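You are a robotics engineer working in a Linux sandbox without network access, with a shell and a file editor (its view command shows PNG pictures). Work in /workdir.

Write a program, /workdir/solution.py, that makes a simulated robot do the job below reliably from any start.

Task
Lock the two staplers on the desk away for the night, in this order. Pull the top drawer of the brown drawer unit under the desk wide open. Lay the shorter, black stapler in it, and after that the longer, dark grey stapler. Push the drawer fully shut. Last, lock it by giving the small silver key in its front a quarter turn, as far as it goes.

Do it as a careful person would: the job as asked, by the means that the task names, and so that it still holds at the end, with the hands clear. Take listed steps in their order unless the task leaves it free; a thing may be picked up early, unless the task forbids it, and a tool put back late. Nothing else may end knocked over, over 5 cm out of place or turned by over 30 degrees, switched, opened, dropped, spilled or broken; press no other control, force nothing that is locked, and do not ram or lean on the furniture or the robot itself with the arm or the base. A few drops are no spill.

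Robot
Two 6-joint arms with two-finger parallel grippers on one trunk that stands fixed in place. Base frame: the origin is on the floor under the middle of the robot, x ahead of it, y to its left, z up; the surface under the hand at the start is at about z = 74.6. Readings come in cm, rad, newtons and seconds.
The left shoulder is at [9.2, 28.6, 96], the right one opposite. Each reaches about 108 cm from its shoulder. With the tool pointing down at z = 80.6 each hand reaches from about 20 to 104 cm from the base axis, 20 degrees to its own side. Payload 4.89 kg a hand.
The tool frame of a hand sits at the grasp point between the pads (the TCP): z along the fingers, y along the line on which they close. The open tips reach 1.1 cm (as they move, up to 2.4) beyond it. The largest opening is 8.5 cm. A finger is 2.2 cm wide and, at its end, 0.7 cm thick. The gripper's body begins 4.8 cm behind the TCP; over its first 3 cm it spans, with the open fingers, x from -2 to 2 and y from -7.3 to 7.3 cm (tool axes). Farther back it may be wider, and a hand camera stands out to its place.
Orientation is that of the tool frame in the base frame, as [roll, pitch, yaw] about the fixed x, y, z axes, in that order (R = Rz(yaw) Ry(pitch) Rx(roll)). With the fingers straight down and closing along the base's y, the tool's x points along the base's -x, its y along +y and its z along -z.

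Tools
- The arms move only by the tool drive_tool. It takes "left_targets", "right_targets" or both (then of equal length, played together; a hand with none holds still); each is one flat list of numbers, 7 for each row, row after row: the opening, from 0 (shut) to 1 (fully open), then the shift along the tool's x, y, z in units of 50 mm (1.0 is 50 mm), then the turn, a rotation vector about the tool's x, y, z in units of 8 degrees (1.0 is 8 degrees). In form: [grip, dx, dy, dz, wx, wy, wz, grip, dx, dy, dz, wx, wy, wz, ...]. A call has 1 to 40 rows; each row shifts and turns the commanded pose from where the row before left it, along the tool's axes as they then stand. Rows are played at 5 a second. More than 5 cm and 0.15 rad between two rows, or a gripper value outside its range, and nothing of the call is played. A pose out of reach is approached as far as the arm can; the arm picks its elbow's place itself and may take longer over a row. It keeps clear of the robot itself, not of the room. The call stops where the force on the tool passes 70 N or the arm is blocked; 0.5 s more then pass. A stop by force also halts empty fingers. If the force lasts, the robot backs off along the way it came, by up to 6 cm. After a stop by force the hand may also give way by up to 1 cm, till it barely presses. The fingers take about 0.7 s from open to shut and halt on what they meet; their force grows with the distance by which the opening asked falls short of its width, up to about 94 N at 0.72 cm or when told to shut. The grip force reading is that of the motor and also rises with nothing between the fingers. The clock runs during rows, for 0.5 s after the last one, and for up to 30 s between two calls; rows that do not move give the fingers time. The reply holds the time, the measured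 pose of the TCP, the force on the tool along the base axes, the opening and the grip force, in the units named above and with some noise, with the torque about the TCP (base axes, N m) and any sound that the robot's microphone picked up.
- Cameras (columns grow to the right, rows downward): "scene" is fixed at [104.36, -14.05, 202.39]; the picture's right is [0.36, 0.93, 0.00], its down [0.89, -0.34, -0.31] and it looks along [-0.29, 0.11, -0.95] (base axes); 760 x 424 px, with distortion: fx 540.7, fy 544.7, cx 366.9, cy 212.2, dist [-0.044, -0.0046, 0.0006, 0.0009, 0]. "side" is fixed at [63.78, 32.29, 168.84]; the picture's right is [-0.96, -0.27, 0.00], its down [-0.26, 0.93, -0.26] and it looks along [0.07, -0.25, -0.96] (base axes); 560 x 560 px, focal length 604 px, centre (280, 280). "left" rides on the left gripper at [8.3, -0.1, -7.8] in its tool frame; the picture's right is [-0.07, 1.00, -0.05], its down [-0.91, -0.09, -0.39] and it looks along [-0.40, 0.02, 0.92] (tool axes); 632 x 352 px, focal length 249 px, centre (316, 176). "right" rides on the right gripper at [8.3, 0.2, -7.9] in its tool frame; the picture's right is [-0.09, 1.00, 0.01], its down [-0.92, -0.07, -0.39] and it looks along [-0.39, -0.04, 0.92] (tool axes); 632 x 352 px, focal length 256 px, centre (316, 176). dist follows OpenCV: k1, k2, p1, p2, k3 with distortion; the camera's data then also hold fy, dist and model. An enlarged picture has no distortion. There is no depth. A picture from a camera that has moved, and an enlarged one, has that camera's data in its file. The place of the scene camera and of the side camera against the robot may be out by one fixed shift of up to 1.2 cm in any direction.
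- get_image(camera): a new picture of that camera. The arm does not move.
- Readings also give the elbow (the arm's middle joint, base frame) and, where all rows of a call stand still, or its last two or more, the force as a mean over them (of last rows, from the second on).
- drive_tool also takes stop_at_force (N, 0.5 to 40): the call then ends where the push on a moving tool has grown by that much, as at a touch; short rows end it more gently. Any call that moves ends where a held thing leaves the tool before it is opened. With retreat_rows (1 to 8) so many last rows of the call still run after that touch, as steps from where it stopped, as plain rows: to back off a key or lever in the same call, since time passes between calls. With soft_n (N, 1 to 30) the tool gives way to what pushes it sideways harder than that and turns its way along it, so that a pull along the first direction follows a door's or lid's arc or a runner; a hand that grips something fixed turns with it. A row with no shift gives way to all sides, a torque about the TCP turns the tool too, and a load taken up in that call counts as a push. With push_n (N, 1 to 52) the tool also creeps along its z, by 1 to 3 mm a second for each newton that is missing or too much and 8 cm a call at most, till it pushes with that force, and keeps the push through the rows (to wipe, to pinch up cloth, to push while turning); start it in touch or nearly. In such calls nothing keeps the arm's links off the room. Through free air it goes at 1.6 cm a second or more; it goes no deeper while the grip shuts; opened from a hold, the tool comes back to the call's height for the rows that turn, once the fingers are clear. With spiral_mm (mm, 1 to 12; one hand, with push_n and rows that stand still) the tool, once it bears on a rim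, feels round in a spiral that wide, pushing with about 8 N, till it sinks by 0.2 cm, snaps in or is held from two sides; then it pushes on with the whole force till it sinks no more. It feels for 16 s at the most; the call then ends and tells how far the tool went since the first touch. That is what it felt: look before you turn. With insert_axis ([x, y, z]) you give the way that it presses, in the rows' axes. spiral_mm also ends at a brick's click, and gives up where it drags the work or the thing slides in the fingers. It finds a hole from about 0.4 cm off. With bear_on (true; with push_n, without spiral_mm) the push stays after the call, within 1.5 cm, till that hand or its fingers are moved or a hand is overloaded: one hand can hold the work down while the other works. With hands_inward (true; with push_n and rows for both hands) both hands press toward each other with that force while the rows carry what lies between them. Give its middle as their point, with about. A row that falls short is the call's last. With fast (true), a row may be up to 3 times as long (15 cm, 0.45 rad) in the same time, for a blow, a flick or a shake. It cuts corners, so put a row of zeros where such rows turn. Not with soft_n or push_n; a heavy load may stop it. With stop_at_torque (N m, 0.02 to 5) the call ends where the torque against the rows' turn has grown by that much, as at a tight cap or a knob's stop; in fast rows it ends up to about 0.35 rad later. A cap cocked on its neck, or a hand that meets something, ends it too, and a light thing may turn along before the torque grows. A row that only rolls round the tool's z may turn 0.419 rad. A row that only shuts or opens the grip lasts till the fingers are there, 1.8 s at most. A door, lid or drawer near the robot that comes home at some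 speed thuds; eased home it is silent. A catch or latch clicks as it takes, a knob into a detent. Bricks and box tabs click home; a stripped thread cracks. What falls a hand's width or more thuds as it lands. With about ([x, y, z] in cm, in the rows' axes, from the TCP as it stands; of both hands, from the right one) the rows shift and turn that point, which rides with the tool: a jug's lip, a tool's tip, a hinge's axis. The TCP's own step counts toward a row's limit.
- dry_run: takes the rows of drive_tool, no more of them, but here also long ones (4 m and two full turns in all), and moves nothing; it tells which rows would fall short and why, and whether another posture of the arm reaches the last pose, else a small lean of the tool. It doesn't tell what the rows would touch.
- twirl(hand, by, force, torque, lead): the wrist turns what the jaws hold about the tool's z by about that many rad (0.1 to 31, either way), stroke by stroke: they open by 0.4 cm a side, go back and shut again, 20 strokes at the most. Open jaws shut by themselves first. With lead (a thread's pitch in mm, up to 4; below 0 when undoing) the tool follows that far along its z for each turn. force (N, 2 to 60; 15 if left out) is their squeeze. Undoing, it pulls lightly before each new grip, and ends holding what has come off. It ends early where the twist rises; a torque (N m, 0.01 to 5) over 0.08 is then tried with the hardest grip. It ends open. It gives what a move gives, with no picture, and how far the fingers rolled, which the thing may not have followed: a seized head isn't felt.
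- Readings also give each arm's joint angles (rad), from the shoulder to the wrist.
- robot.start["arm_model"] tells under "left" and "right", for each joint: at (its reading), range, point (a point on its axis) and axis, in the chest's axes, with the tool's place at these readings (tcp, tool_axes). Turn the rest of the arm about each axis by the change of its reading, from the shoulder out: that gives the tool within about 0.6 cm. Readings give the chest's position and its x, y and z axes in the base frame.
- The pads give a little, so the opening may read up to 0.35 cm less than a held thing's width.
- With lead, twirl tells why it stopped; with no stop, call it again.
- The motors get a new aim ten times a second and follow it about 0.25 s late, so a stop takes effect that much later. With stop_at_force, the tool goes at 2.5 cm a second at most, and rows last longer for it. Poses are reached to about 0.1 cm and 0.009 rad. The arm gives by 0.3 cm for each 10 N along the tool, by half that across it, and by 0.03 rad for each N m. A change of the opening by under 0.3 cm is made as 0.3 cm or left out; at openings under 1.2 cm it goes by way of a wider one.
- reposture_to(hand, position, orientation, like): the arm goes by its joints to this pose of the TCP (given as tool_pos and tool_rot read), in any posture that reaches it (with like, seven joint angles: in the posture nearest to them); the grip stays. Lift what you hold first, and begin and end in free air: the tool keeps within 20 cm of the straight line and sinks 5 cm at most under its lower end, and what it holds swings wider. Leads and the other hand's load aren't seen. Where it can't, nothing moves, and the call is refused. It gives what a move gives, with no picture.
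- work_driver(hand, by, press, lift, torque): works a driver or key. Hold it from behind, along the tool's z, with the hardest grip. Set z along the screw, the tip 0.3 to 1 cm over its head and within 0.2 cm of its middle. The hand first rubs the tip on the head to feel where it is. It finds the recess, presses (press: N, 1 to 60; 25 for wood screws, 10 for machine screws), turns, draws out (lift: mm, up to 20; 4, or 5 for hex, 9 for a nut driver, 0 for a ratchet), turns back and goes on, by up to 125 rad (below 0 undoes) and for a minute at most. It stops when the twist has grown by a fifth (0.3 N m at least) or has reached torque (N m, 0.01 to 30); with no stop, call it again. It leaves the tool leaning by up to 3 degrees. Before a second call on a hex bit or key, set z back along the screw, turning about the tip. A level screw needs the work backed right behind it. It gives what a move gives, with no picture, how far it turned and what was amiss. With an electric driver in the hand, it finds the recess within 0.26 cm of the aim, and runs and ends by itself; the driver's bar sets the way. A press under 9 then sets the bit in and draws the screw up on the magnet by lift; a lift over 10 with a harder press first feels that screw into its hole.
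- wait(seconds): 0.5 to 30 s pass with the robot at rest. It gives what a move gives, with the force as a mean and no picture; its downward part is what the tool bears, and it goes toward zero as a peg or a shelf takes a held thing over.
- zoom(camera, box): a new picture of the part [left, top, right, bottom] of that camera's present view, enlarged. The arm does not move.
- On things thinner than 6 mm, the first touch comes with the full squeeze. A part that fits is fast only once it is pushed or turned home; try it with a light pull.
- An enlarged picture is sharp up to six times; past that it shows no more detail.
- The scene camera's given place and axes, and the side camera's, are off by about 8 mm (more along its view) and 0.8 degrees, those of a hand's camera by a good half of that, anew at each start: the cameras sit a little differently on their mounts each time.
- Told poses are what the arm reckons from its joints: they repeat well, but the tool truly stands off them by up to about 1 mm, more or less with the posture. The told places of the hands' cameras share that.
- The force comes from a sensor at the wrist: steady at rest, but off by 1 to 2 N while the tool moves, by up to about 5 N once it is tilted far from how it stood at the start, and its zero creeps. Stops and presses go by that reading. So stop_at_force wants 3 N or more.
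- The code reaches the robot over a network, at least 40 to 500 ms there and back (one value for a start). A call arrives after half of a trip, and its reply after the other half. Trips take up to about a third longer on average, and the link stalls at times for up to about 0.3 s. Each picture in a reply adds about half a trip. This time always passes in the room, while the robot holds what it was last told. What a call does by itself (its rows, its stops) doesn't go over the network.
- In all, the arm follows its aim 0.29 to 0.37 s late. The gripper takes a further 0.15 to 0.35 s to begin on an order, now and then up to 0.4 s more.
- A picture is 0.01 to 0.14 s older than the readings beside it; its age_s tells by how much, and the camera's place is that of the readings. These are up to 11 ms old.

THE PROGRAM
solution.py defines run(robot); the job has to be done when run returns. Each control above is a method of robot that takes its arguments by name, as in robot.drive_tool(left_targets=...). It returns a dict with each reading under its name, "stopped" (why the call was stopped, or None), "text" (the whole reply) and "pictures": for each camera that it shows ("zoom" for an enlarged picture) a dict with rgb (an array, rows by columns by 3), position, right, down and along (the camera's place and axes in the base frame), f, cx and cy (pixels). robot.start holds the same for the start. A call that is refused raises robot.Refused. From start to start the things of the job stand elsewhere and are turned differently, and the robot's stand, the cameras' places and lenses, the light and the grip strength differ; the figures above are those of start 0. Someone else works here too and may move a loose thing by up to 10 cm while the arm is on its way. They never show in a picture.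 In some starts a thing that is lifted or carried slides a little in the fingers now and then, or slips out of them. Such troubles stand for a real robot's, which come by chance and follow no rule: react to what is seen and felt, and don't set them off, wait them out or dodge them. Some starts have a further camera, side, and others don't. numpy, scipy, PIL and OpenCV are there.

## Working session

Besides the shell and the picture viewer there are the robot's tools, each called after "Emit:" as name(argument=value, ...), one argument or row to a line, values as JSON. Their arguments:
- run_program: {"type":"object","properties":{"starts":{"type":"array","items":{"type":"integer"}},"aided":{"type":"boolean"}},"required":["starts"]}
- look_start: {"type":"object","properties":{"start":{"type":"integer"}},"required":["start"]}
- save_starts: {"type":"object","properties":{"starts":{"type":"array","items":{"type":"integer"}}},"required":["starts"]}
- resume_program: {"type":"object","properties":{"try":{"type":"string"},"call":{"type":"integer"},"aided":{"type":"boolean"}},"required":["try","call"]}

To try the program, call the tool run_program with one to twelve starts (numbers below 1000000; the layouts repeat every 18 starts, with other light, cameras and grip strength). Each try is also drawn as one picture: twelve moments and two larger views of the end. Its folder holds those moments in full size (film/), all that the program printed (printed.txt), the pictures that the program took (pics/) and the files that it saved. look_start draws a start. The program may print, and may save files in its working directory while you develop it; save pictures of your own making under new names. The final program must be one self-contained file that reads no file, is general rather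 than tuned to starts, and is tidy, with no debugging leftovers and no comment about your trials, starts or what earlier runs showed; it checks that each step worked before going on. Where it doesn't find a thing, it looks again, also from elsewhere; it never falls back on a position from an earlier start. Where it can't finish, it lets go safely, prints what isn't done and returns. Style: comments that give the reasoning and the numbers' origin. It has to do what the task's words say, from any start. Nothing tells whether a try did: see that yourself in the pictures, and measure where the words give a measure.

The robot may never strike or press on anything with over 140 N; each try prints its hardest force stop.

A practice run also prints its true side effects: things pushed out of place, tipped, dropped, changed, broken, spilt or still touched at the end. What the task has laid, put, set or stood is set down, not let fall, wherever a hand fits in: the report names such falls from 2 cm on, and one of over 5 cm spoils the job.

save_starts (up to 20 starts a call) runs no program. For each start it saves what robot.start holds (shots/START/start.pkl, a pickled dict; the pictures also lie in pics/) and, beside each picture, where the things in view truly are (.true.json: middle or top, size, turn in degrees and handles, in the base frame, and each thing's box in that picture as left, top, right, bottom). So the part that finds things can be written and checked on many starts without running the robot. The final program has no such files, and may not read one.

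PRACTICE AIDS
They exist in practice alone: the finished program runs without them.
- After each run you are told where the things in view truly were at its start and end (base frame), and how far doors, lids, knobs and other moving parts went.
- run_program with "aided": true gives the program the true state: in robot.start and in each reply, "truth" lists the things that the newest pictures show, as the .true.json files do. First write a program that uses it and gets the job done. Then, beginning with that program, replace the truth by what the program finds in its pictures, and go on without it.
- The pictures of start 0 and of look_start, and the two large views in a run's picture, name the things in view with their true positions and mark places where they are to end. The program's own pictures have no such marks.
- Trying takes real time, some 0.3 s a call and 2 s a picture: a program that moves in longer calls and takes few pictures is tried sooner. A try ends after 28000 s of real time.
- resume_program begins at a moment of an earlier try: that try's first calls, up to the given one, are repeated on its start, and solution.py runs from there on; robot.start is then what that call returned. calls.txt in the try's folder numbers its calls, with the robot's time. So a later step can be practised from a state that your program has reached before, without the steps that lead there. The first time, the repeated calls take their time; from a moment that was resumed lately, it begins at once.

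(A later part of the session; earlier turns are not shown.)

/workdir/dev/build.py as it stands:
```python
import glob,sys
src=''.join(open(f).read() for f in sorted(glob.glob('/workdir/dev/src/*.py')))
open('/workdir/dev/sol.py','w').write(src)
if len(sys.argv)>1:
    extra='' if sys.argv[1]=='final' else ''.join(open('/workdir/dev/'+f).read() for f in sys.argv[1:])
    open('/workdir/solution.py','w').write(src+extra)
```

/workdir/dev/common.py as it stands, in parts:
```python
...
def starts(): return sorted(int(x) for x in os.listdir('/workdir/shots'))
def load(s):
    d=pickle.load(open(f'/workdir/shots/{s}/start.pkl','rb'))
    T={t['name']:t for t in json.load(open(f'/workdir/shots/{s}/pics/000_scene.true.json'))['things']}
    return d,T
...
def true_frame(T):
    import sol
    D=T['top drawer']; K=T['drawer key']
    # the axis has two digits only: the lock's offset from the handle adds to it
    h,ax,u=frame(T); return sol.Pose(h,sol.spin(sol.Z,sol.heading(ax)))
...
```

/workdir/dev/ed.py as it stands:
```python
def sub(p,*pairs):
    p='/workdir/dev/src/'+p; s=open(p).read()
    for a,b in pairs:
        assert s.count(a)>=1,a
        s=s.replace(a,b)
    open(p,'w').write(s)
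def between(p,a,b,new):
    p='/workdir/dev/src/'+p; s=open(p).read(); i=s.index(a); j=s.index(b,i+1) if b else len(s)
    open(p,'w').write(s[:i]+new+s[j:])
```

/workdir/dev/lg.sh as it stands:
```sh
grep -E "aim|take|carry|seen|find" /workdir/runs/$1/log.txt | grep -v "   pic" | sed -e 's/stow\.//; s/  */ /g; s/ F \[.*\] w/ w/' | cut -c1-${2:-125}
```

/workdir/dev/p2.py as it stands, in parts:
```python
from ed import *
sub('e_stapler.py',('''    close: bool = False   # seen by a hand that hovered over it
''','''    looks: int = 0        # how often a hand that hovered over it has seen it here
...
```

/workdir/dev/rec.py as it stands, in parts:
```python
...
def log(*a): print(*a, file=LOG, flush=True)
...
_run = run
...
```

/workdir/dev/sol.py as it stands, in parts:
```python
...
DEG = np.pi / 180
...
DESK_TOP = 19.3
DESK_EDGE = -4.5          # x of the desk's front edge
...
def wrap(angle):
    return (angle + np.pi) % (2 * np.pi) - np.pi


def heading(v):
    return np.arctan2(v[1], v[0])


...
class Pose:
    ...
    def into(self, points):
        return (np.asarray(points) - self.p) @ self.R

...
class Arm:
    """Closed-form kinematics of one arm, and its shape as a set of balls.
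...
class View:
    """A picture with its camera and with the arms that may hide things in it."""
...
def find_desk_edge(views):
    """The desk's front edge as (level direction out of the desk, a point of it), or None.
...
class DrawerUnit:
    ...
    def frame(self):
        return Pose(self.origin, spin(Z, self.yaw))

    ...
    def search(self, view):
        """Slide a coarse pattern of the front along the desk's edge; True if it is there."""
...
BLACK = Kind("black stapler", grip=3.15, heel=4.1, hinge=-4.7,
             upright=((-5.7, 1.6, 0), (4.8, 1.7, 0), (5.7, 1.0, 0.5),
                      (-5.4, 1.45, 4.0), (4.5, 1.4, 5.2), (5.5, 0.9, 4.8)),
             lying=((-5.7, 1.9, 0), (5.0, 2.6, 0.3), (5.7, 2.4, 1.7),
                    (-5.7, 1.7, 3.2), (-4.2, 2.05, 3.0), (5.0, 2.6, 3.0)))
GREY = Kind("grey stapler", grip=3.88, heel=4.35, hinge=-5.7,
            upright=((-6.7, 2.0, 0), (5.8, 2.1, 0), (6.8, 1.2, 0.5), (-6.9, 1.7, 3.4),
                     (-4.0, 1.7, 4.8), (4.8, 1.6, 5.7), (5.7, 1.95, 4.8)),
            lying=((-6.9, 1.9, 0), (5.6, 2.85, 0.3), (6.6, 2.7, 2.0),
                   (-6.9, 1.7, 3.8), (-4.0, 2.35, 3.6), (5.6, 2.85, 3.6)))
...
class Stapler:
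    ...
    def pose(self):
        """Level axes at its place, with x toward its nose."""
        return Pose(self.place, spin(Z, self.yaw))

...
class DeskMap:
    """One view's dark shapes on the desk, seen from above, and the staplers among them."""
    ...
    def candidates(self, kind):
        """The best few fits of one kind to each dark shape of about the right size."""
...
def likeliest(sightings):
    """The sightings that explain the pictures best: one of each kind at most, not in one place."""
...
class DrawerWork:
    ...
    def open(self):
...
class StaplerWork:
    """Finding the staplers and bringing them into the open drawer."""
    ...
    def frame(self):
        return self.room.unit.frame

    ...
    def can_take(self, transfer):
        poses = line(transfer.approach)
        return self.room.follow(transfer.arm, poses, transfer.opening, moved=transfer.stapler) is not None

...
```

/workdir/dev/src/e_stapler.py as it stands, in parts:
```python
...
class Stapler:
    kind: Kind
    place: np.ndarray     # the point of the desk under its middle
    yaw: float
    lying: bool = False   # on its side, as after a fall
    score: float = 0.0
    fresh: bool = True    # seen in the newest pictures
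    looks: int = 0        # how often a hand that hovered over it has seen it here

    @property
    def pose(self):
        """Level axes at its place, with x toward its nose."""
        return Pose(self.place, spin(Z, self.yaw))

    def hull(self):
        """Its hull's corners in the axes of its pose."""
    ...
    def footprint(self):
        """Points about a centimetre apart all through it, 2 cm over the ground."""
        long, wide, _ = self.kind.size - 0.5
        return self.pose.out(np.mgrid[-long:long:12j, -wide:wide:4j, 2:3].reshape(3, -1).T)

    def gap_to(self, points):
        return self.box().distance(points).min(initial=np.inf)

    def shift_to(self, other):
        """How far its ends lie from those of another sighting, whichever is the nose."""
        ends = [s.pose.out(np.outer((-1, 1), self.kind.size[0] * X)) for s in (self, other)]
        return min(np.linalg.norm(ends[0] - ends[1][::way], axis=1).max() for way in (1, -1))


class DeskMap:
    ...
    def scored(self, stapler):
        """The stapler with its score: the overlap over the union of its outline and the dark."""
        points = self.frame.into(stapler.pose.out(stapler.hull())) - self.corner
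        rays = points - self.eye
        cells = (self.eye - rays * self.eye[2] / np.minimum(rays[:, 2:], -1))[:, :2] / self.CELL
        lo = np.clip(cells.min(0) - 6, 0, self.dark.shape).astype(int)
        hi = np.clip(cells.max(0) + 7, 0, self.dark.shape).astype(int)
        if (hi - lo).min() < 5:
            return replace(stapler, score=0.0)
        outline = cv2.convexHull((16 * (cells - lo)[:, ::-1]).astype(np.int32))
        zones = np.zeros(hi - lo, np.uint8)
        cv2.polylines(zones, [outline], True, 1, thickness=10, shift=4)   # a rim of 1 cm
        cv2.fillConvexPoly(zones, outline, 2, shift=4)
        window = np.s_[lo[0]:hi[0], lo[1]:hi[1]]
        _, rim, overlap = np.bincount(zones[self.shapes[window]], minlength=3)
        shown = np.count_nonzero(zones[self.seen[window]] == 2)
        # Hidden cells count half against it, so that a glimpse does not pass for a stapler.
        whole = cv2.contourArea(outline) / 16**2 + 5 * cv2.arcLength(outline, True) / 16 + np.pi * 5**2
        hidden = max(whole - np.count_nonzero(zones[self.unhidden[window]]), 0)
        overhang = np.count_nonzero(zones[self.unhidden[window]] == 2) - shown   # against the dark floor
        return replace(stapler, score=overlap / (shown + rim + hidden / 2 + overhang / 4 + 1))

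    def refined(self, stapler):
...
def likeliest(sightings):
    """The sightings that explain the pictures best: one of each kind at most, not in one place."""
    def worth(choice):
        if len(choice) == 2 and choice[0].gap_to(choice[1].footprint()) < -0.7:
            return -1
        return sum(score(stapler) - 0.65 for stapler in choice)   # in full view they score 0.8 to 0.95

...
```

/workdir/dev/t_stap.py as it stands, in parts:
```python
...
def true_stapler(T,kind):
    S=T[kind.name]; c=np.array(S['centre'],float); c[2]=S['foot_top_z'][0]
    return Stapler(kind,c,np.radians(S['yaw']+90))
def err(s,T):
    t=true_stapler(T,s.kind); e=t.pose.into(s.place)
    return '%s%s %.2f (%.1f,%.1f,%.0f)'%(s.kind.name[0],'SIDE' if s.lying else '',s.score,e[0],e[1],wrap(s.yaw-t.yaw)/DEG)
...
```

View /workdir/runs/011_start98/film.png

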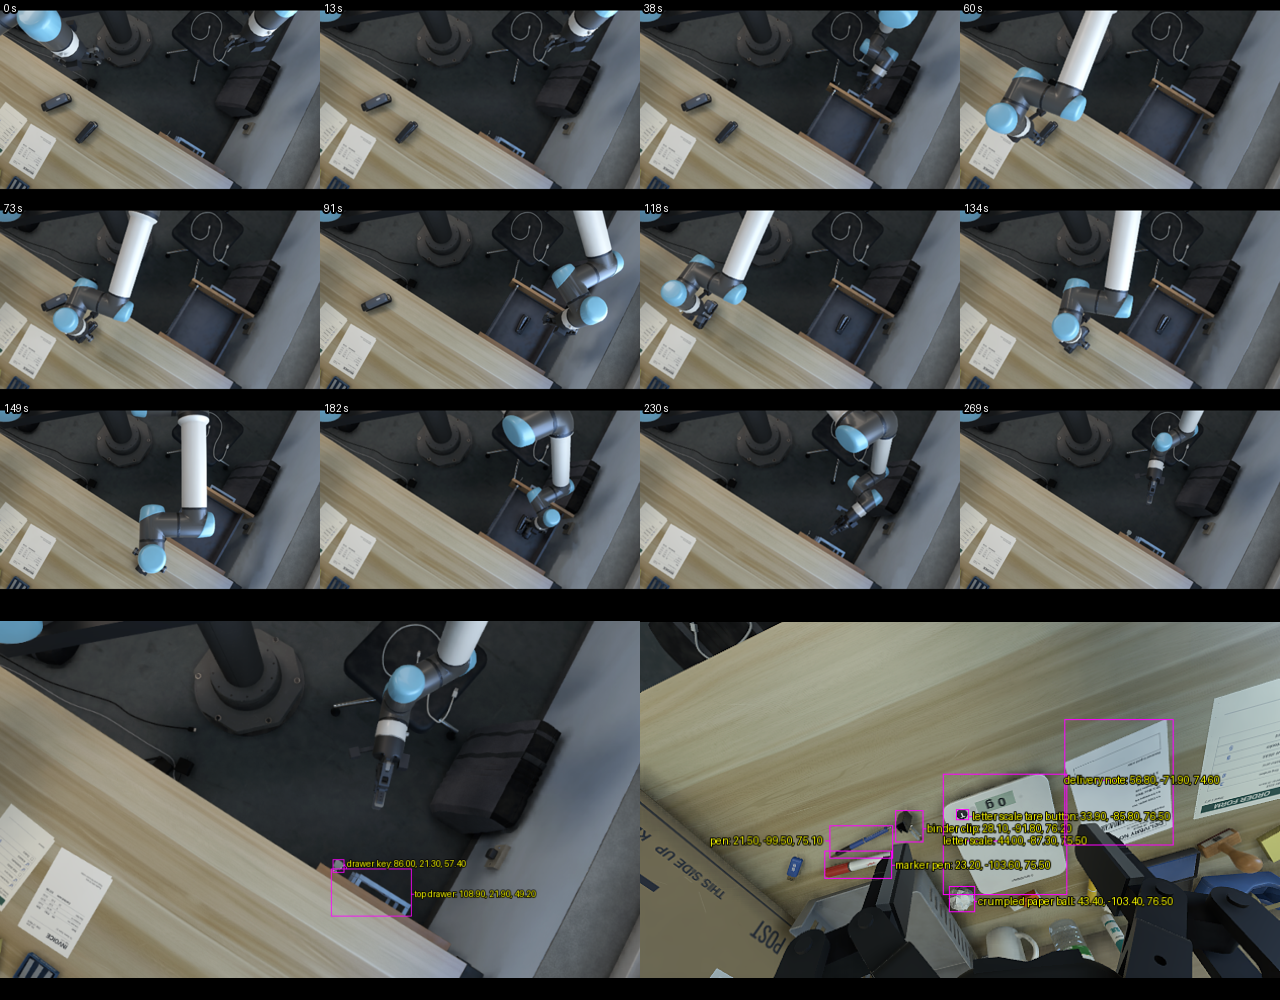

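```bash
cd /workdir/dev; cat > p3.py <<'E'
from ed import *
sub('e_stapler.py',
('''    score: float = 0.0
''','''    score: float = 0.0
    view: View = None     # in which it was seen
'''),
('''        return replace(stapler, score=overlap / (shown + rim + hidden / 2 + overhang / 4 + 1))
''','''        union = shown + rim + hidden / 2 + overhang / 4 + 1
        return replace(stapler, score=overlap / union, view=self.view)
'''),
('''    def worth(choice):
        if len(choice) == 2 and choice[0].gap_to(choice[1].footprint()) < -0.7:
            return -1
''','''    def clash(a, b):
        # Two far cameras, each off by up to 3.5 cm, may show one stapler at two places.
        return a.gap_to(b.footprint()) < -0.7 or (a.view is not b.view and a.shift_to(b) < 7)

    def worth(choice):
        if len(choice) == 2 and clash(*choice):
            return -1
'''))
E
python3 p3.py; python3 build.py; cat > t_mv.py <<'E'
import glob,re,numpy as np,sys,os
for r in sorted(glob.glob('/workdir/runs/0*')):
    if int(os.path.basename(r)[:3])<int(sys.argv[1]) or not os.path.exists(r+'/log.txt'): continue
    first={}; last={}; done={}; side=False
    for l in open(r+'/log.txt'):
        side|=l.strip().endswith(' side')
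        if l.strip().startswith('seen'):
            for k,x,y in re.findall(r'(black|grey) +(?:SIDE )?[\d.]+ \[ *([-\d.]+) +([-\d.]+) *\]',l):
                p=np.array([float(x),float(y)]); first.setdefault(k,p); last[k]=p
        m=re.search(r'take.grip . 1 p \[ *([-\d.]+) +([-\d.]+)',l)
        if m and last:
            p=np.array([float(m[1]),float(m[2])]); k=min(last,key=lambda k:np.linalg.norm(last[k]-p)); done.setdefault(k,round(np.linalg.norm(last[k]-first[k]),1)); last={}
    print(os.path.basename(r),'side' if side else '----',{k:float(v) for k,v in done.items()})
E
python3 t_mv.py 6; timeout 550 python3 t_stap.py | tail -3
```

```text
006_start1 side {'black': 1.5, 'grey': 1.4}
007_start58 side {'black': 0.8, 'grey': 0.3}
007_start60 side {}
007_start61 side {'black': 1.1, 'grey': 1.4}
007_start63 side {'black': 1.4, 'grey': 2.2}
007_start69 side {'black': 1.4, 'grey': 1.2}
007_start71 side {'black': 1.7, 'grey': 0.6}
008_start56 side {'black': 2.4, 'grey': 1.2}
008_start62 side {'black': 1.6, 'grey': 1.5}
008_start76 side {'black': 0.4, 'grey': 1.2}
008_start81 side {'black': 1.1, 'grey': 1.2}
009_start64 side {'black': 0.5, 'grey': 14.7}
009_start68 side {'black': 1.0, 'grey': 1.3}
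009_start72 side {'black': 1.8, 'grey': 2.2}
009_start87 side {'black': 0.4}
010_start57 side {'black': 3.8, 'grey': 2.7}
010_start59 side {'black': 0.8, 'grey': 0.7}
010_start65 side {'black': 3.1, 'grey': 3.5}
010_start66 side {'black': 2.0, 'grey': 1.1}
010_start67 side {'black': 1.3, 'grey': 2.7}
010_start70 side {'black': 0.8, 'grey': 2.8}
010_start78 side {'black': 1.2, 'grey': 2.1}
010_start79 side {'black': 0.7, 'grey': 1.2}
011_start100 side {'black': 0.5, 'grey': 1.7}
011_start104 side {'black': 1.8, 'grey': 2.3}
011_start107 side {'black': 14.0, 'grey': 2.3}
011_start65 side {'black': 3.1, 'grey': 3.7}
011_start78 side {'black': 1.2, 'grey': 2.0}
011_start79 side {'black': 0.7, 'grey': 1.4}
011_start90 side {'black': 2.7, 'grey': 2.1}
011_start91 side {'black': 1.4, 'grey': 2.4}
011_start92 side {'black': 2.1, 'grey': 0.8}
011_start94 side {'black': 1.1, 'grey': 0.7}
011_start98 side {'black': 1.2, 'grey': 1.0}
011_start99 side {'black': 0.6, 'grey': 2.8}
35 ALL b 0.91 (1.5,0.2,-1) g 0.91 (-1.1,-0.2,-179) || sc: b 0.91 (1.5,0.2,-1) g 0.91 (-1.1,-0.2,-179) | si:  | le:  | ri: b 0.86 (-1.3,0.0,0) g 0.85 (0.6,-0.1,3) 1.4s
36 ALL b 0.92 (0.6,-1.4,-0) g 0.93 (-0.8,0.7,-1) || sc: b 0.92 (1.3,-2.6,-0) g 0.93 (-3.2,1.7,-3) | si: b 0.92 (0.6,-1.4,-0) g 0.79 (-1.3,0.6,1) | le:  | ri: b 0.90 (0.1,-1.2,4) g 0.93 (-0.8,0.7,-1) 1.8s
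51 ALL b 0.94 (-0.3,-0.3,1) g 0.90 (0.5,0.0,-1) || sc: b 0.94 (-0.3,-0.3,1) g 0.90 (0.5,0.0,-1) | si: b 0.91 (-0.3,0.1,4) g 0.89 (0.8,-0.6,-1) | le: b 0.89 (0.1,0.5,-1) g 0.88 (0.1,0.3,-1) | ri: b 0.86 (0.5,-0.3,-3) g 0.89 (0.4,0.3,2) 2.7s
```

Emit:
save_starts(
  starts=[1000,2001,3002,4003,5004,10005,20006,30007,40008,50009,100010,200011,300012,400013,500014,600015,700016,800017,900018,999999],
)

```text
shots/1000: start.pkl, pics/000_scene.true.json, pics/000_right.true.json, pics/000_left.true.json, pics/000_side.true.json
shots/2001: start.pkl, pics/000_scene.true.json, pics/000_right.true.json, pics/000_left.true.json, pics/000_side.true.json
shots/3002: start.pkl, pics/000_scene.true.json, pics/000_right.true.json, pics/000_left.true.json, pics/000_side.true.json
shots/4003: start.pkl, pics/000_scene.true.json, pics/000_right.true.json, pics/000_left.true.json, pics/000_side.true.json
shots/5004: start.pkl, pics/000_scene.true.json, pics/000_right.true.json, pics/000_left.true.json, pics/000_side.true.json
shots/10005: start.pkl, pics/000_scene.true.json, pics/000_right.true.json, pics/000_left.true.json, pics/000_side.true.json
shots/20006: start.pkl, pics/000_scene.true.json, pics/000_right.true.json, pics/000_left.true.json, pics/000_side.true.json
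shots/30007: start.pkl, pics/000_scene.true.json, pics/000_right.true.json, pics/000_left.true.json, pics/000_side.true.json
shots/40008: start.pkl, pics/000_scene.true.json, pics/000_right.true.json, pics/000_left.true.json, pics/000_side.true.json
shots/50009: start.pkl, pics/000_scene.true.json, pics/000_right.true.json, pics/000_left.true.json, pics/000_side.true.json
shots/100010: start.pkl, pics/000_scene.true.json, pics/000_right.true.json, pics/000_left.true.json, pics/000_side.true.json
shots/200011: start.pkl, pics/000_scene.true.json, pics/000_right.true.json, pics/000_left.true.json, pics/000_side.true.json
shots/300012: start.pkl, pics/000_scene.true.json, pics/000_right.true.json, pics/000_left.true.json, pics/000_side.true.json
shots/400013: start.pkl, pics/000_scene.true.json, pics/000_right.true.json, pics/000_left.true.json, pics/000_side.true.json
shots/500014: start.pkl, pics/000_scene.true.json, pics/000_right.true.json, pics/000_left.true.json, pics/000_side.true.json
shots/600015: start.pkl, pics/000_scene.true.json, pics/000_right.true.json, pics/000_left.true.json, pics/000_side.true.json
shots/700016: start.pkl, pics/000_scene.true.json, pics/000_right.true.json, pics/000_left.true.json, pics/000_side.true.json
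shots/800017: start.pkl, pics/000_scene.true.json, pics/000_right.true.json, pics/000_left.true.json, pics/000_side.true.json
shots/900018: start.pkl, pics/000_scene.true.json, pics/000_right.true.json, pics/000_left.true.json, pics/000_side.true.json
shots/999999: start.pkl, pics/000_scene.true.json, pics/000_right.true.json, pics/000_left.true.json, pics/000_side.true.json
```

```bash
cd /workdir/dev; cat t_stap.py; for s in $(ls ../shots | sort -n | tail -20); do echo -n "$s:$(ls ../shots/$s/pics | grep -c 'png') "; done
```

```text
from common import *
import sol,time
from sol import *
def true_stapler(T,kind):
    S=T[kind.name]; c=np.array(S['centre'],float); c[2]=S['foot_top_z'][0]
    return Stapler(kind,c,np.radians(S['yaw']+90))
def err(s,T):
    t=true_stapler(T,s.kind); e=t.pose.into(s.place)
    return '%s%s %.2f (%.1f,%.1f,%.0f)'%(s.kind.name[0],'SIDE' if s.lying else '',s.score,e[0],e[1],wrap(s.yaw-t.yaw)/DEG)
def mapim(M,v,S=()):
    x,y=np.mgrid[:M.dark.shape[0],:M.dark.shape[1]]*M.CELL; G=M.frame.out(np.stack([x,y,0*x],-1)+M.corner); px=v.pixels(G).astype(np.float32)
    im=cv2.remap(v.rgb.astype(np.uint8)[:,:,::-1].copy(),px[...,0],px[...,1],cv2.INTER_LINEAR); im[~M.seen]=im[~M.seen]//2+np.array([0,0,60],np.uint8)
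    cs,_=cv2.findContours(M.dark.astype(np.uint8),cv2.RETR_LIST,cv2.CHAIN_APPROX_NONE); cv2.drawContours(im,cs,-1,(0,255,255),1)
    for s in S:
        r=M.frame.into(s.pose.out(s.hull()))-M.corner-M.eye; c=(M.eye-r*M.eye[2]/r[:,2:])[:,:2]/M.CELL
        cv2.polylines(im,[cv2.convexHull((16*c[:,::-1]).astype(np.int32))],True,(0,0,255) if s.kind is BLACK else (0,255,0),1,shift=4)
    return im
if __name__=='__main__':
    ims=[]
    for s in [int(a) for a in sys.argv[1:]] or starts():
        d,T=load(s);F=true_frame(T);F.p[2]=T['black stapler']['foot_top_z'][0]-DESK_TOP;arms=[Arm(d,h) for h in('left','right')]; A=[];o=[];t=time.time()
        for c in('scene','side','left','right'):
            v=View(d['pictures'][c],arms);M=DeskMap(v,F);C=M.candidates(BLACK)+M.candidates(GREY); A+=C; S=likeliest(C); o.append(c[:2]+': '+' '.join(err(x,T) for x in S)); ims.append(mapim(M,v,S))
        print(s,'ALL',*[err(x,T) for x in likeliest(A)],'||',' | '.join(o),'%.1fs'%(time.time()-t))
    if sys.argv[1:]: sheet(ims,2)
1000:4 2001:4 3002:4 4003:4 5004:4 10005:4 20006:4 30007:4 40008:4 50009:4 100010:4 200011:4 300012:4 400013:4 500014:4 600015:4 700016:4 800017:4 900018:4 999999:4 
```

```bash
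cd /workdir/dev; sed -i 's/M\.dark/M.shapes/g' t_stap.py; cat > t_all.py <<'E'
from t_stap import *
bad=0
for s in starts()[int(sys.argv[1])::2]:
    d,T=load(s);F=true_frame(T);F.p[2]=T['black stapler']['foot_top_z'][0]-DESK_TOP;arms=[Arm(d,h) for h in('left','right')]
    V={c:View(p,arms) for c,p in d['pictures'].items()}; C={}
    for c,v in V.items(): M=DeskMap(v,F); C[c]=M.candidates(BLACK)+M.candidates(GREY)
    o=[]
    for cams in (list(V),['scene','left','right']):
        S=likeliest(sum((C[c] for c in cams),[])); e=find_desk_edge([V[c] for c in cams])
        ee=(wrap(heading(e[0])-heading(F.R[:,0]))/DEG,F.into(e[1])[0]-DESK_EDGE) if e else (99,99)
        if len(S)<2 or any(x.lying or x.shift_to(true_stapler(T,x.kind))>5 for x in S) or abs(ee[0])>2.5 or abs(ee[1])>4: o.append('%d: '%len(cams)+' '.join(err(x,T) for x in S)+' edge %.1f deg %.1f cm'%ee)
    if o: print(s,*o)
print('done')
E
(timeout 550 python3 t_all.py 0 > /tmp/a.txt 2>&1 & timeout 550 python3 t_all.py 1 > /tmp/b.txt 2>&1; wait); cat /tmp/a.txt /tmp/b.txt
```

```text
16 3: b 0.93 (0.6,0.4,1) edge 1.2 deg -0.3 cm
32 4: b 0.95 (-0.7,-0.6,1) g 0.85 (0.5,1.7,4) edge 3.3 deg -0.5 cm 3: b 0.95 (-0.7,-0.6,1) g 0.71 (-1.0,-0.8,-166) edge 3.8 deg -1.0 cm
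done
3 4: b 0.91 (1.6,4.9,-1) g 0.88 (-5.5,-2.8,3) edge -0.3 deg 0.3 cm 3: b 0.84 (-0.4,-0.8,4) edge -0.3 deg -0.2 cm
31 3: bSIDE 0.78 (-0.6,1.0,-1) g 0.85 (0.5,0.2,1) edge 0.3 deg 1.1 cm
4003 3: b 0.89 (-0.3,-0.4,-180) edge -0.4 deg 1.8 cm
done
```

```bash
cd /workdir/dev; cat > e_mv.py <<'E'
# ---- harness: no side camera; the staplers are not where they were seen
_rng = np.random.default_rng()
def _moved(w, s, d):
    while True:
        a = _rng.uniform(0, 6.28); p = s.place + d * np.array([np.cos(a), np.sin(a), 0])
        if -28 < w.frame.into(p)[0] < -12: return replace(s, place=p, yaw=s.yaw + _rng.uniform(-.4, .4))
_survey = StaplerWork.survey
def _s2(self):
    _survey(self)
    if BLACK in self.room.staplers: self.room.staplers[BLACK] = _moved(self, self.room.staplers[BLACK], 10)
StaplerWork.survey = _s2
_aim = StaplerWork.aim; _once = []
def _a2(self, s):
    t = _aim(self, s)
    if t and s.kind is GREY and not _once:
        for _ in range(30):
            m = replace(t, stapler=_moved(self, t.stapler, _rng.uniform(4, 10)))
            if self.can_take(m):
                _once.append(1); log('   seen MOVED', t.stapler.pose.into(m.stapler.place)); self.room.staplers[GREY] = m.stapler; return m
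    return t
StaplerWork.aim = _a2
def explore(robot):
    del robot.start['pictures']['side']
    _run(robot)
E
python3 build.py rec.py e_mv.py
```

```text
(no output)
```

Emit:
run_program(
  starts=[3,16,31,32,4003,105],
)

```text
start 3: the program ran to its end; ended at 285 s after 127 calls; force stops 0; side effects: none; picture: runs/013_start3/film.png
truly, at the start (base frame, cm): top drawer middle [105.5, 11.2, 50.2], slid to 0.0 (shut 0.0, open 35.0); black stapler middle [51.8, -30.9, 77.1], turned 103.0 degrees; grey stapler middle [44.3, -52.8, 77.1], turned -36.0 degrees; drawer key middle [82.7, 11.8, 58.4], turned to 0.0 degrees (shut 0.0, open 90.0); black stapler lever middle [51.3, -31.0, 79.7], turned to -0.0 degrees (shut 0.0, open 12.0); black stapler magazine middle [52.1, -30.8, 78.7], turned to 0.0 degrees (shut 0.0, open 8.0); black stapler tray middle [50.7, -31.2, 78.2], slid to 0.02 (shut 0.0, open 8.2); grey stapler lever middle [44.7, -52.1, 79.9], turned to -0.0 degrees (shut 0.0, open 10.0)
truly, at the end (base frame, cm): top drawer middle [105.5, 11.2, 50.2], slid to 0.0 (shut 0.0, open 35.0); black stapler middle [108.1, 14.9, 49.1], turned 46.0 degrees; grey stapler middle [101.3, 7.5, 49.1], turned 46.0 degrees; drawer key middle [82.6, 11.8, 58.3], turned to 90.0 degrees (shut 0.0, open 90.0); letter scale tare button middle [25.0, -92.5, 77.4], slid to -0.0 (shut 0.0, open 0.2); binder clip middle [18.9, -98.3, 76.4], turned -114.0 degrees; letter scale middle [35.0, -94.5, 76.4], turned -134.0 degrees; pen middle [11.9, -105.5, 76.0], turned -126.0 degrees; delivery note middle [48.6, -79.8, 75.5], its own corners [[45.1, -67.4, 75.5], [35.8, -78.9, 75.5], [52.1, -92.1, 75.5], [61.4, -80.6, 75.5]], 100% lying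 open; marker pen middle [13.4, -109.7, 76.4], turned -138.0 degrees; crumpled paper ball middle [33.5, -110.5, 77.4], turned -134.0 degrees; grey stapler lever middle [100.7, 8.1, 51.9], turned to -0.0 degrees (shut 0.0, open 10.0); eraser middle [46.6, -107.0, 76.1], turned -119.0 degrees; grey stapler tray middle [100.5, 8.3, 50.2], slid to 0.02 (shut 0.0, open 8.2)
truly, parts that move: top drawer slides from 0 (shut) to 350 (open) mm: 0 at the start, 0 to 350 on the way, 0 at the end; drawer key turns from 0 (shut) to 90 (open) degrees: 0 at the start, 0 to 90 on the way, 90 at the end; black stapler lever turns from 0 (shut) to 12 (open) degrees: -0 at the start, -0 to -0 on the way, -0 at the end; black stapler magazine turns from 0 (shut) to 8 (open) degrees: 0 at the start, 0 to 0 on the way, 0 at the end; black stapler tray slides from 0 (shut) to 82 (open) mm: 0.2 at the start, 0.2 to 0.2 on the way, 0.2 at the end; grey stapler lever turns from 0 (shut) to 10 (open) degrees: -0 at the start, -0 to -0 on the way, -0 at the end; grey stapler magazine turns from 0 (shut) to 6 (open) degrees: 0 at the start, 0 to 0 on the way, 0 at the end; middle drawer slides from 0 (shut) to 350 (open) mm: 0 at the start, 0 to 0 on the way, 0 at the end
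Done: both staplers lie in the top drawer, which is shut and locked.

start 16: the program ran to its end; ended at 307 s after 126 calls; force stops 0; side effects: none; picture: runs/013_start16/film.png
truly, at the start (base frame, cm): top drawer middle [109.8, 9.9, 49.1], slid to 0.0 (shut 0.0, open 35.0); black stapler middle [68.5, -19.3, 76.1], turned -68.0 degrees; grey stapler middle [40.6, -42.8, 76.1], turned 33.0 degrees; drawer key middle [87.0, 11.4, 57.4], turned to 0.0 degrees (shut 0.0, open 90.0); black stapler lever middle [68.9, -19.1, 78.6], turned to -0.0 degrees (shut 0.0, open 12.0); black stapler magazine middle [68.2, -19.4, 77.6], turned to 0.0 degrees (shut 0.0, open 8.0); black stapler tray middle [69.5, -18.8, 77.1], slid to 0.02 (shut 0.0, open 8.2); grey stapler lever middle [40.1, -42.1, 78.8], turned to -0.0 degrees (shut 0.0, open 10.0); grey stapler magazine middle [40.7, -43.1, 77.6], turned to 0.0 degrees (shut 0.0, open 6.0); grey stapler tray middle [39.9, -41.8, 77.1], slid to 0.02 (shut 0.0, open 8.2); invoice bottom sheet middle [77.0, -51.9, 74.5], its own corners [[74.1, -39.3, 74.5], [64.2, -50.4, 74.5], [79.8, -64.4, 74.5], [89.7, -53.4, 74.5]], 100% lying open; invoice top sheet middle [77.5, -51.8, 74.5], its own corners [[74.9, -39.2, 74.5], [64.7, -50.0, 74.5], [80.0, -64.4, 74.5], [90.2, -53.6, 74.5]], 100% lying open
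truly, at the end (base frame, cm): top drawer middle [109.8, 9.9, 49.1], slid to 0.0 (shut 0.0, open 35.0); black stapler middle [112.8, 13.2, 48.1], turned -136.0 degrees; grey stapler middle [105.6, 6.4, 48.1], turned 43.0 degrees; drawer key middle [86.9, 11.4, 57.3], turned to 90.0 degrees (shut 0.0, open 90.0); letter scale tare button middle [25.2, -90.4, 76.4], slid to -0.0 (shut 0.0, open 0.2); binder clip middle [18.7, -96.0, 75.3], turned -116.0 degrees; letter scale middle [35.1, -92.9, 75.4], turned -136.0 degrees; pen middle [11.5, -102.9, 74.9], turned -128.0 degrees; delivery note middle [49.2, -78.7, 74.5], its own corners [[46.2, -66.2, 74.5], [36.4, -77.3, 74.5], [52.2, -91.2, 74.5], [62.0, -80.1, 74.5]], 100% lying open; marker pen middle [12.8, -107.2, 75.4], turned -140.0 degrees; crumpled paper ball middle [32.9, -108.8, 76.4], turned -136.0 degrees; eraser middle [46.1, -105.9, 75.1], turned -121.0 degrees; grey stapler lever middle [105.1, 6.9, 50.8], turned to -0.0 degrees (shut 0.0, open 10.0)
truly, parts that move: top drawer slides from 0 (shut) to 350 (open) mm: 0 at the start, 0 to 350 on the way, 0 at the end; drawer key turns from 0 (shut) to 90 (open) degrees: 0 at the start, 0 to 90 on the way, 90 at the end; black stapler lever turns from 0 (shut) to 12 (open) degrees: -0 at the start, -0 to -0 on the way, -0 at the end; black stapler magazine turns from 0 (shut) to 8 (open) degrees: 0 at the start, 0 to 0 on the way, 0 at the end; black stapler tray slides from 0 (shut) to 82 (open) mm: 0.2 at the start, 0.2 to 0.2 on the way, 0.2 at the end; grey stapler lever turns from 0 (shut) to 10 (open) degrees: -0 at the start, -0 to -0 on the way, -0 at the end; grey stapler magazine turns from 0 (shut) to 6 (open) degrees: 0 at the start, 0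 to 0 on the way, 0 at the end; grey stapler tray slides from 0 (shut) to 82 (open) mm: 0.2 at the start, 0.2 to 0.2 on the way, 0.2 at the end
Done: both staplers lie in the top drawer, which is shut and locked.

start 31: the program ran to its end; ended at 329 s after 121 calls; force stops 0; side effects: none; picture: runs/013_start31/film.png
truly, at the start (base frame, cm): top drawer middle [108.7, 4.2, 49.1], slid to 0.0 (shut 0.0, open 35.0); black stapler middle [87.8, -34.0, 76.0], turned 127.0 degrees; grey stapler middle [46.2, -49.1, 76.0], turned -9.0 degrees; drawer key middle [85.9, 5.5, 57.3], turned to 0.0 degrees (shut 0.0, open 90.0); grey stapler lever middle [46.3, -48.4, 78.8], turned to -0.0 degrees (shut 0.0, open 10.0); grey stapler tray middle [46.4, -48.0, 77.1], slid to 0.02 (shut 0.0, open 8.2); black stapler lever middle [87.4, -34.3, 78.6], turned to -0.0 degrees (shut 0.0, open 12.0); black stapler tray middle [86.9, -34.7, 77.1], slid to 0.02 (shut 0.0, open 8.2)
truly, at the end (base frame, cm): top drawer middle [108.7, 4.2, 49.1], slid to 0.01 (shut 0.0, open 35.0); black stapler middle [111.5, 7.5, 48.0], turned 44.0 degrees; grey stapler middle [104.5, 0.6, 48.0], turned 44.0 degrees; drawer key middle [85.8, 5.4, 57.3], turned to 90.0 degrees (shut 0.0, open 90.0); letter scale tare button middle [25.3, -97.2, 76.3], slid to -0.0 (shut 0.0, open 0.2); binder clip middle [19.0, -102.8, 75.3], turned -116.0 degrees; letter scale middle [35.3, -99.5, 75.3], turned -136.0 degrees; pen middle [11.8, -109.8, 74.9], turned -128.0 degrees; delivery note middle [49.2, -85.1, 74.4], its own corners [[46.1, -72.7, 74.4], [36.4, -83.9, 74.4], [52.4, -97.6, 74.4], [62.0, -86.4, 74.4]], 100% lying open; marker pen middle [13.2, -114.1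, 75.3], turned -140.0 degrees; crumpled paper ball middle [33.3, -115.4, 76.4], turned -136.0 degrees; grey stapler lever middle [104.0, 1.1, 50.8], turned to -0.0 degrees (shut 0.0, open 10.0)
truly, parts that move: top drawer slides from 0 (shut) to 350 (open) mm: 0 at the start, 0 to 350 on the way, 0.1 at the end; drawer key turns from 0 (shut) to 90 (open) degrees: 0 at the start, 0 to 90 on the way, 90 at the end; grey stapler lever turns from 0 (shut) to 10 (open) degrees: -0 at the start, -0 to -0 on the way, -0 at the end; grey stapler tray slides from 0 (shut) to 82 (open) mm: 0.2 at the start, 0.2 to 0.2 on the way, 0.2 at the end; black stapler lever turns from 0 (shut) to 12 (open) degrees: -0 at the start, -0 to -0 on the way, -0 at the end; black stapler tray slides from 0 (shut) to 82 (open) mm: 0.2 at the start, 0.2 to 0.2 on the way, 0.2 at the end; middle drawer slides from 0 (shut) to 350 (open) mm: 0 at the start, 0 to 0 on the way, 0 at the end; black stapler magazine turns from 0 (shut) to 8 (open) degrees: 0 at the start, 0 to 0 on the way, 0 at the end
Done: both staplers lie in the top drawer, which is shut and locked.

start 32: the program ran to its end; ended at 295 s after 118 calls; force stops 0; side effects: none; picture: runs/013_start32/film.png
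truly, at the start (base frame, cm): top drawer middle [103.5, 19.1, 49.3], slid to 0.0 (shut 0.0, open 35.0); black stapler middle [87.8, -9.7, 76.2], turned -150.0 degrees; grey stapler middle [62.9, -33.9, 76.2], turned 134.0 degrees; drawer key middle [80.7, 17.9, 57.5], turned to 0.0 degrees (shut 0.0, open 90.0); black stapler release button middle [84.8, -4.5, 76.1], slid to -0.0 (shut 0.0, open 0.3); black stapler lever middle [88.0, -10.1, 78.8], turned to -0.0 degrees (shut 0.0, open 12.0); black stapler magazine middle [87.7, -9.4, 77.8], turned to 0.0 degrees (shut 0.0, open 8.0); black stapler tray middle [88.4, -10.7, 77.3], slid to 0.02 (shut 0.0, open 8.2); grey stapler release button middle [67.9, -29.0, 76.1], slid to -0.0 (shut 0.0, open 0.3); grey stapler magazine middle [63.2, -33.7, 77.8], turned to 0.0 degrees (shut 0.0, open 6.0); grey stapler lever middle [62.4, -34.5, 79.0], turned to -0.0 degrees (shut 0.0, open 10.0); grey stapler tray middle [62.1, -34.7, 77.3], slid to 0.02 (shut 0.0, open 8.2)
truly, at the end (base frame, cm): top drawer middle [103.5, 19.1, 49.3], slid to 0.0 (shut 0.0, open 35.0); black stapler middle [106.1, 22.7, 48.2], turned -129.0 degrees; grey stapler middle [99.2, 15.4, 48.2], turned -130.0 degrees; drawer key middle [80.7, 17.9, 57.5], turned to 90.0 degrees (shut 0.0, open 90.0); letter scale tare button middle [31.8, -90.7, 76.5], slid to -0.0 (shut 0.0, open 0.2); binder clip middle [26.1, -97.0, 75.5], turned -109.0 degrees; letter scale middle [42.0, -91.9, 75.5], turned -129.0 degrees; pen middle [19.8, -104.8, 75.1], turned -121.0 degrees; delivery note middle [54.3, -76.2, 74.6], its own corners [[49.8, -64.1, 74.6], [41.4, -76.3, 74.6], [58.7, -88.2, 74.6], [67.1, -76.0, 74.6]], 100% lying open; marker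 pen middle [21.6, -108.9, 75.5], turned -133.0 degrees; crumpled paper ball middle [41.8, -108.0, 76.5], turned -129.0 degrees; grey stapler magazine middle [98.9, 15.7, 49.8], turned to 0.0 degrees (shut 0.0, open 6.0)
truly, parts that move: top drawer slides from 0 (shut) to 350 (open) mm: 0 at the start, 0 to 350 on the way, 0 at the end; drawer key turns from 0 (shut) to 90 (open) degrees: 0 at the start, 0 to 90 on the way, 90 at the end; black stapler release button slides from 0 (shut) to 3 (open) mm: -0 at the start, -0 to -0 on the way, -0 at the end; black stapler lever turns from 0 (shut) to 12 (open) degrees: -0 at the start, -0 to -0 on the way, -0 at the end; black stapler magazine turns from 0 (shut) to 8 (open) degrees: 0 at the start, 0 to 0 on the way, 0 at the end; black stapler tray slides from 0 (shut) to 82 (open) mm: 0.2 at the start, 0.2 to 0.2 on the way, 0.2 at the end; grey stapler release button slides from 0 (shut) to 3 (open) mm: -0 at the start, -0 to -0 on the way, -0 at the end; grey stapler magazine turns from 0 (shut) to 6 (open) degrees: 0 at the start, 0 to 0 on the way, 0 at the end
Done: both staplers lie in the top drawer, which is shut and locked.

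start 4003: the program ran to its end; ended at 224 s after 98 calls; force stops 0; side effects: none; picture: runs/013_start4003/film.png
truly, at the start (base frame, cm): top drawer middle [113.0, -3.2, 48.7], slid to 0.0 (shut 0.0, open 35.0); black stapler middle [77.4, -34.2, 75.6], turned -144.0 degrees; grey stapler middle [54.4, -41.1, 75.6], turned -149.0 degrees; drawer key middle [90.4, 0.4, 57.0], turned to 0.0 degrees (shut 0.0, open 90.0); black stapler release button middle [73.9, -29.4, 75.6], slid to -0.0 (shut 0.0, open 0.3); black stapler lever middle [77.6, -34.6, 78.2], turned to -0.0 degrees (shut 0.0, open 12.0); grey stapler lever middle [54.8, -41.7, 78.4], turned to -0.0 degrees (shut 0.0, open 10.0); grey stapler release button middle [50.9, -35.0, 75.6], slid to -0.0 (shut 0.0, open 0.3); invoice bottom sheet middle [75.0, -61.8, 74.1], its own corners [[73.2, -49.1, 74.1], [62.4, -59.3, 74.1], [76.8, -74.6, 74.1], [87.6, -64.4, 74.1]], 100% lying open; invoice top sheet middle [75.5, -61.8, 74.1], its own corners [[74.1, -49.1, 74.1], [63.0, -58.9, 74.1], [77.0, -74.6, 74.1], [88.0, -64.7, 74.1]], 100% lying open
truly, at the end (base frame, cm): top drawer middle [113.0, -3.1, 48.7], slid to 0.0 (shut 0.0, open 35.0); black stapler middle [118.0, -2.4, 47.6], turned -141.0 degrees; grey stapler middle [107.1, -4.8, 47.6], turned -139.0 degrees; drawer key middle [90.3, 0.3, 56.9], turned to 90.0 degrees (shut 0.0, open 90.0); letter scale tare button middle [20.1, -95.8, 75.9], slid to -0.0 (shut 0.0, open 0.2); binder clip middle [13.2, -100.8, 74.8], turned -121.0 degrees; letter scale middle [29.8, -99.1, 74.9], turned -141.0 degrees; pen middle [5.4, -107.1, 74.6], turned -133.0 degrees; delivery note middle [45.1, -86.2, 74.1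], its own corners [[43.2, -73.5, 74.1], [32.5, -83.7, 74.1], [47.0, -98.9, 74.1], [57.7, -88.7, 74.1]], 100% lying open; grey stapler release button middle [102.5, 0.5, 47.6], slid to -0.0 (shut 0.0, open 0.3); marker pen middle [6.4, -111.5, 74.9], turned -145.0 degrees; crumpled paper ball middle [26.3, -114.8, 76.0], turned -141.0 degrees; grey stapler lever middle [107.6, -5.4, 50.4], turned to -0.0 degrees (shut 0.0, open 10.0)
truly, parts that move: top drawer slides from 0 (shut) to 350 (open) mm: 0 at the start, 0 to 350 on the way, 0 at the end; drawer key turns from 0 (shut) to 90 (open) degrees: 0 at the start, 0 to 90 on the way, 90 at the end; black stapler release button slides from 0 (shut) to 3 (open) mm: -0 at the start, -0 to -0 on the way, -0 at the end; black stapler lever turns from 0 (shut) to 12 (open) degrees: -0 at the start, -0 to -0 on the way, -0 at the end; grey stapler lever turns from 0 (shut) to 10 (open) degrees: -0 at the start, -0 to -0 on the way, -0 at the end; grey stapler release button slides from 0 (shut) to 3 (open) mm: -0 at the start, -0 to -0 on the way, -0 at the end; middle drawer slides from 0 (shut) to 350 (open) mm: 0 at the start, 0 to 0 on the way, 0 at the end; grey stapler magazine turns from 0 (shut) to 6 (open) degrees: 0 at the start, 0 to 0 on the way, 0 at the end
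Done: both staplers lie in the top drawer, which is shut and locked.

start 105: the program ran to its end; ended at 258 s after 131 calls; force stops 0; side effects: none; picture: runs/013_start105/film.png
truly, at the start (base frame, cm): top drawer middle [59.7, 87.7, 50.3], slid to 0.0 (shut 0.0, open 35.0); black stapler middle [57.1, 50.9, 77.3], turned 0.0 degrees; grey stapler middle [58.1, 18.3, 77.3], turned -114.0 degrees; drawer key middle [44.2, 70.9, 58.6], turned to 0.0 degrees (shut 0.0, open 90.0); grey stapler lever middle [58.8, 18.0, 80.0], turned to -0.0 degrees (shut 0.0, open 10.0); grey stapler release button middle [51.7, 21.1, 77.2], slid to -0.0 (shut 0.0, open 0.3); order form bottom sheet middle [88.6, 4.6, 75.7], its own corners [[77.8, 11.5, 75.7], [78.4, -3.3, 75.7], [99.4, -2.4, 75.7], [98.8, 12.4, 75.7]], 100% lying open; order form top sheet middle [88.9, 5.0, 75.7], its own corners [[78.2, 12.2, 75.7], [78.5, -2.6, 75.7], [99.5, -2.2, 75.7], [99.2, 12.6, 75.7]], 100% lying open
truly, at the end (base frame, cm): top drawer middle [59.7, 87.7, 50.3], slid to 0.0 (shut 0.0, open 35.0); black stapler middle [59.0, 92.1, 49.3], turned 95.0 degrees; grey stapler middle [60.1, 82.3, 49.3], turned -85.0 degrees; drawer key middle [44.2, 70.8, 58.5], turned to 90.0 degrees (shut 0.0, open 90.0); lock bar middle [47.6, 69.1, 37.9], slid to 0.47 (shut 0.0, open 0.6)
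truly, parts that move: top drawer slides from 0 (shut) to 350 (open) mm: 0 at the start, 0 to 343.2 on the way, 0 at the end; drawer key turns from 0 (shut) to 90 (open) degrees: 0 at the start, 0 to 90 on the way, 90 at the end; grey stapler lever turns from 0 (shut) to 10 (open) degrees: -0 at the start, -0 to 1.3 on the way, -0 at the end; grey stapler release button slides from 0 (shut) to 3 (open) mm: -0 at the start, -0 to -0 on the way, -0 at the end; middle drawer slides from 0 (shut) to 350 (open) mm: 0 at the start, 0 to 0 on the way, 0 at the end; black stapler tray slides from 0 (shut) to 82 (open) mm: 0.2 at the start, 0 to 0.2 on the way, 0 at the end; black stapler lever turns from 0 (shut) to 12 (open) degrees: -0 at the start, -0 to 0.2 on the way, -0 at the end; black stapler magazine turns from 0 (shut) to 8 (open) degrees: 0 at the start, 0 to 0.2 on the way, 0 at the end
Trying to lay in the black stapler: the left hand did not arrive: stopped in row 10 (left hand): the held thing left the tool; the commanded pose is now the measured one.
The grey stapler has slid in the fingers: putting it down to grip it afresh.
Done: both staplers lie in the top drawer, which is shut and locked.
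```

```bash
cd /workdir; sh dev/lg.sh 013_start105 140 | head -60; echo; sh dev/lg.sh 013_start4003 | tail -18; grep -h MOVED runs/013*/log.txt
```

```text
 seen black 0.88 [-14.76 37.37] -95; grey 0.94 [-13.21 69.97] -30;
37.6 _a2.aim.plan.park.overhead.go.travel r 1 p [ 5.99 125.05 45.29] w 8.53 
39.2 _a2.aim.grip l 1 p [39.18 0.02 2.18] w 8.53 
44.4 _a2.aim.go.travel l 22 p [-6.59 -5.62 41.13] w 8.53 
47.3 _a2.aim.go.travel l 11 p [-18.61 28.29 35.6 ] w 8.53 
 seen black 0.89 [-15.43 37.4 ] -93; grey 0.94 [-14.26 70.35] -30;
 seen black 0.93 [-15.16 35.98] -93; grey 0.75 [-14.26 70.35] -30 old;
49.8 _a2.aim.go.travel l 3 p [-15.2 35.97 35.15] w 8.53 
 seen black 0.75 [-15.16 35.98] -93 old; grey 0.94 [-13.8 70.09] -30;
 seen black 0.95 [-14.97 35.88] -93; grey 0.75 [-13.8 70.09] -30 old;
53.8 take.move l 13 p [-14.97 35.88 28.99] w 8.53 
57.1 take.move l 12 p [-14.91 35.88 23.09] w 8.53 
59.6 take.grip l 1 p [-14.91 35.88 23.12] w 3.19 
60.5 carry l 1 p [-14.98 35.9 26.05] w 3.19 
61.8 carry l 3 p [-15.64 35.05 26.14] w 3.19 
64.8 carry l 13 p [-17.82 32.42 26.19] w 2.44 stopped in row 10 (left hand): the held thing left the tool; the commanded pose is now the mea
65.9 carry.set_down.move l 22 p [-17.81 32.42 26.19] w 2.44 stopped in row 3 (left hand): the force on the tool changed by as much as was as
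67.1 carry.set_down.move l 22 p [-17.82 32.42 26.2 ] w 2.44 stopped in row 3 (left hand): the force on the tool changed by as much as was as
68.3 carry.set_down.move l 22 p [-17.82 32.41 26.19] w 2.39 stopped in row 3 (left hand): the force on the tool changed by as much as was as
69.9 carry.set_down.grip l 1 p [-17.84 32.4 26.09] w 5.65 
71.2 carry.set_down.reach.move l 3 p [-17.83 32.42 31.34] w 5.65 
72.8 _a2.aim.grip l 1 p [-17.83 32.42 31.33] w 8.53 
79.0 _a2.aim.go.travel l 27 p [-17.87 32.41 35.12] w 8.53 
 seen black 0.75 [-17.8 32.4] -27 old; grey 0.94 [-13.8 70.09] -30;
 seen black 0.93 [-17.36 32.34] -34; grey 0.88 [-13.26 67.87] -32;
83.4 take.move l 13 p [-17.25 32.34 29.18] w 8.53 
86.9 take.move l 13 p [-17.43 32.37 23.07] w 8.53 
88.8 take.grip l 1 p [-17.41 32.36 23.06] w 3.15 
90.0 carry l 2 p [-17.3 32.35 26.12] w 3.15 
91.5 carry l 4 p [-18.5 28.99 26.1 ] w 3.15 
94.8 carry l 13 p [-10.56 9.06 26.11] w 3.15 
98.7 carry l 15 p [13.98 -5.05 26.08] w 3.15 
102.0 carry.set_down.move l 13 p [13.98 -4.93 1.12] w 3.15 
109.3 carry.set_down.move l 37 p [13.95 -4.95 -4.95] w 3.15 stopped in row 34 (left hand): the force on the tool changed by as much as was a
111.1 carry.set_down.grip l 1 p [13.95 -4.95 -4.96] w 5.65 
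114.8 carry.set_down.reach.move l 15 p [13.98 -4.87 31.33] w 5.65 
116.7 _a2.aim.grip l 1 p [13.98 -4.88 31.34] w 8.53 
122.2 _a2.aim.go.travel l 24 p [-13.17 67.96 35.15] w 8.53 
 seen grey 0.92 [-13.55 68.85] -28;
 seen MOVED [ 1.38 -4.18 0. ]
126.3 take.move l 15 p [-14.31 64.55 29.16] w 8.53 
127.8 take.reach.move l 3 p [-14.33 64.44 35.08] w 8.53 
128.8 _a2.aim.go.travel l 1 p [-14.33 64.56 35.05] w 8.53 
 seen grey 0.90 [-13.58 68.69] -30;
130.4 _a2.aim.go.travel l 2 p [-13.58 68.69 35.11] w 8.53 
 seen grey 0.92 [-13.57 68.72] -29;
134.0 take.move l 13 p [-13.55 68.72 29.16] w 8.53 
137.6 take.move l 13 p [-13.61 68.75 23.03] w 8.53 
139.5 take.grip l 1 p [-13.59 68.75 23.06] w 3.93 
140.6 carry l 2 p [-13.52 68.72 26.05] w 3.93 
143.2 carry l 9 p [-18.38 57.93 26.13] w 3.93 
147.2 carry l 13 p [-15.41 33.1 26.21] w 3.57 
148.3 carry.set_down.move l 22 p [-15.4 33.1 26.22] w 3.57 stopped in row 2 (left hand): the force on the tool changed by as much as was ask
149.5 carry.set_down.move l 22 p [-15.42 33.08 26.21] w 3.53 stopped in row 3 (left hand): the force on the tool changed by as much as was a
151.0 carry.set_down.move l 22 p [-15.45 33.13 26.12] w 3.4 stopped in row 4 (left hand): the force on the tool changed by as much as was as
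152.5 carry.set_down.grip l 1 p [-15.44 33.13 26.05] w 6.45 
153.8 carry.set_down.reach.move l 3 p [-15.45 33.13 31.31] w 6.45 
155.5 _a2.aim.grip l 1 p [-15.46 33.12 31.31] w 8.53 
156.4 _a2.aim.go.travel l 1 p [-15.35 33.11 35.08] w 8.53 
 seen grey 0.91 [-15.01 33.3 ] 7;

96.6 _a2.aim.grip l 1 p [13.78 -4.97 31.28] w 8.53 
101.7 _a2.aim.go.travel l 21 p [-14.42 64.59 34.4 ] w 8.53 
 seen grey 0.87 [-13.63 68.39] -11;
104.9 _a2.aim.go.travel l 8 p [-8.69 67.48 34.53] w 8.53 
 seen grey 0.92 [-14.2 68.82] -8;
 seen MOVED [-4.13 -0.91 0. ]
109.5 take.move l 16 p [-13.44 67.94 28.65] w 8.53 
113.3 take.move l 13 p [-16.49 68.21 23.29] w 8.53 
116.0 take.grip l 1 p [-16.47 68.24 23.32] w 4.08 
117.2 carry l 2 p [-16.45 68.23 26.25] w 4.08 
119.1 carry l 5 p [-16.51 59.43 26.42] w 4.08 
122.5 carry l 13 p [-13.49 33.73 26.37] w 4.08 
126.0 carry l 13 p [-8.65 8.96 26.22] w 4.08 
129.7 carry l 14 p [13.87 4.94 26.29] w 4.04 
133.1 carry.set_down.move l 13 p [13.93 4.85 1.33] w 4.04 
140.4 carry.set_down.move l 36 p [14.02 4.86 -4.69] w 4.04 stopped in row 33 (left hand): the force on the tool changed by as
141.8 carry.set_down.grip l 1 p [14.01 4.86 -4.67] w 6.4 
145.7 carry.set_down.reach.move l 15 p [13.88 4.78 31.29] w 6.4 
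   seen MOVED [ 1.38 -4.18  0.  ]
   seen MOVED [-9.14  1.11  0.  ]
   seen MOVED [ 7.1  -4.45  0.  ]
   seen MOVED [ 4.78 -5.86  0.  ]
   seen MOVED [-9.16  0.38  0.  ]
   seen MOVED [-4.13 -0.91  0.  ]
```

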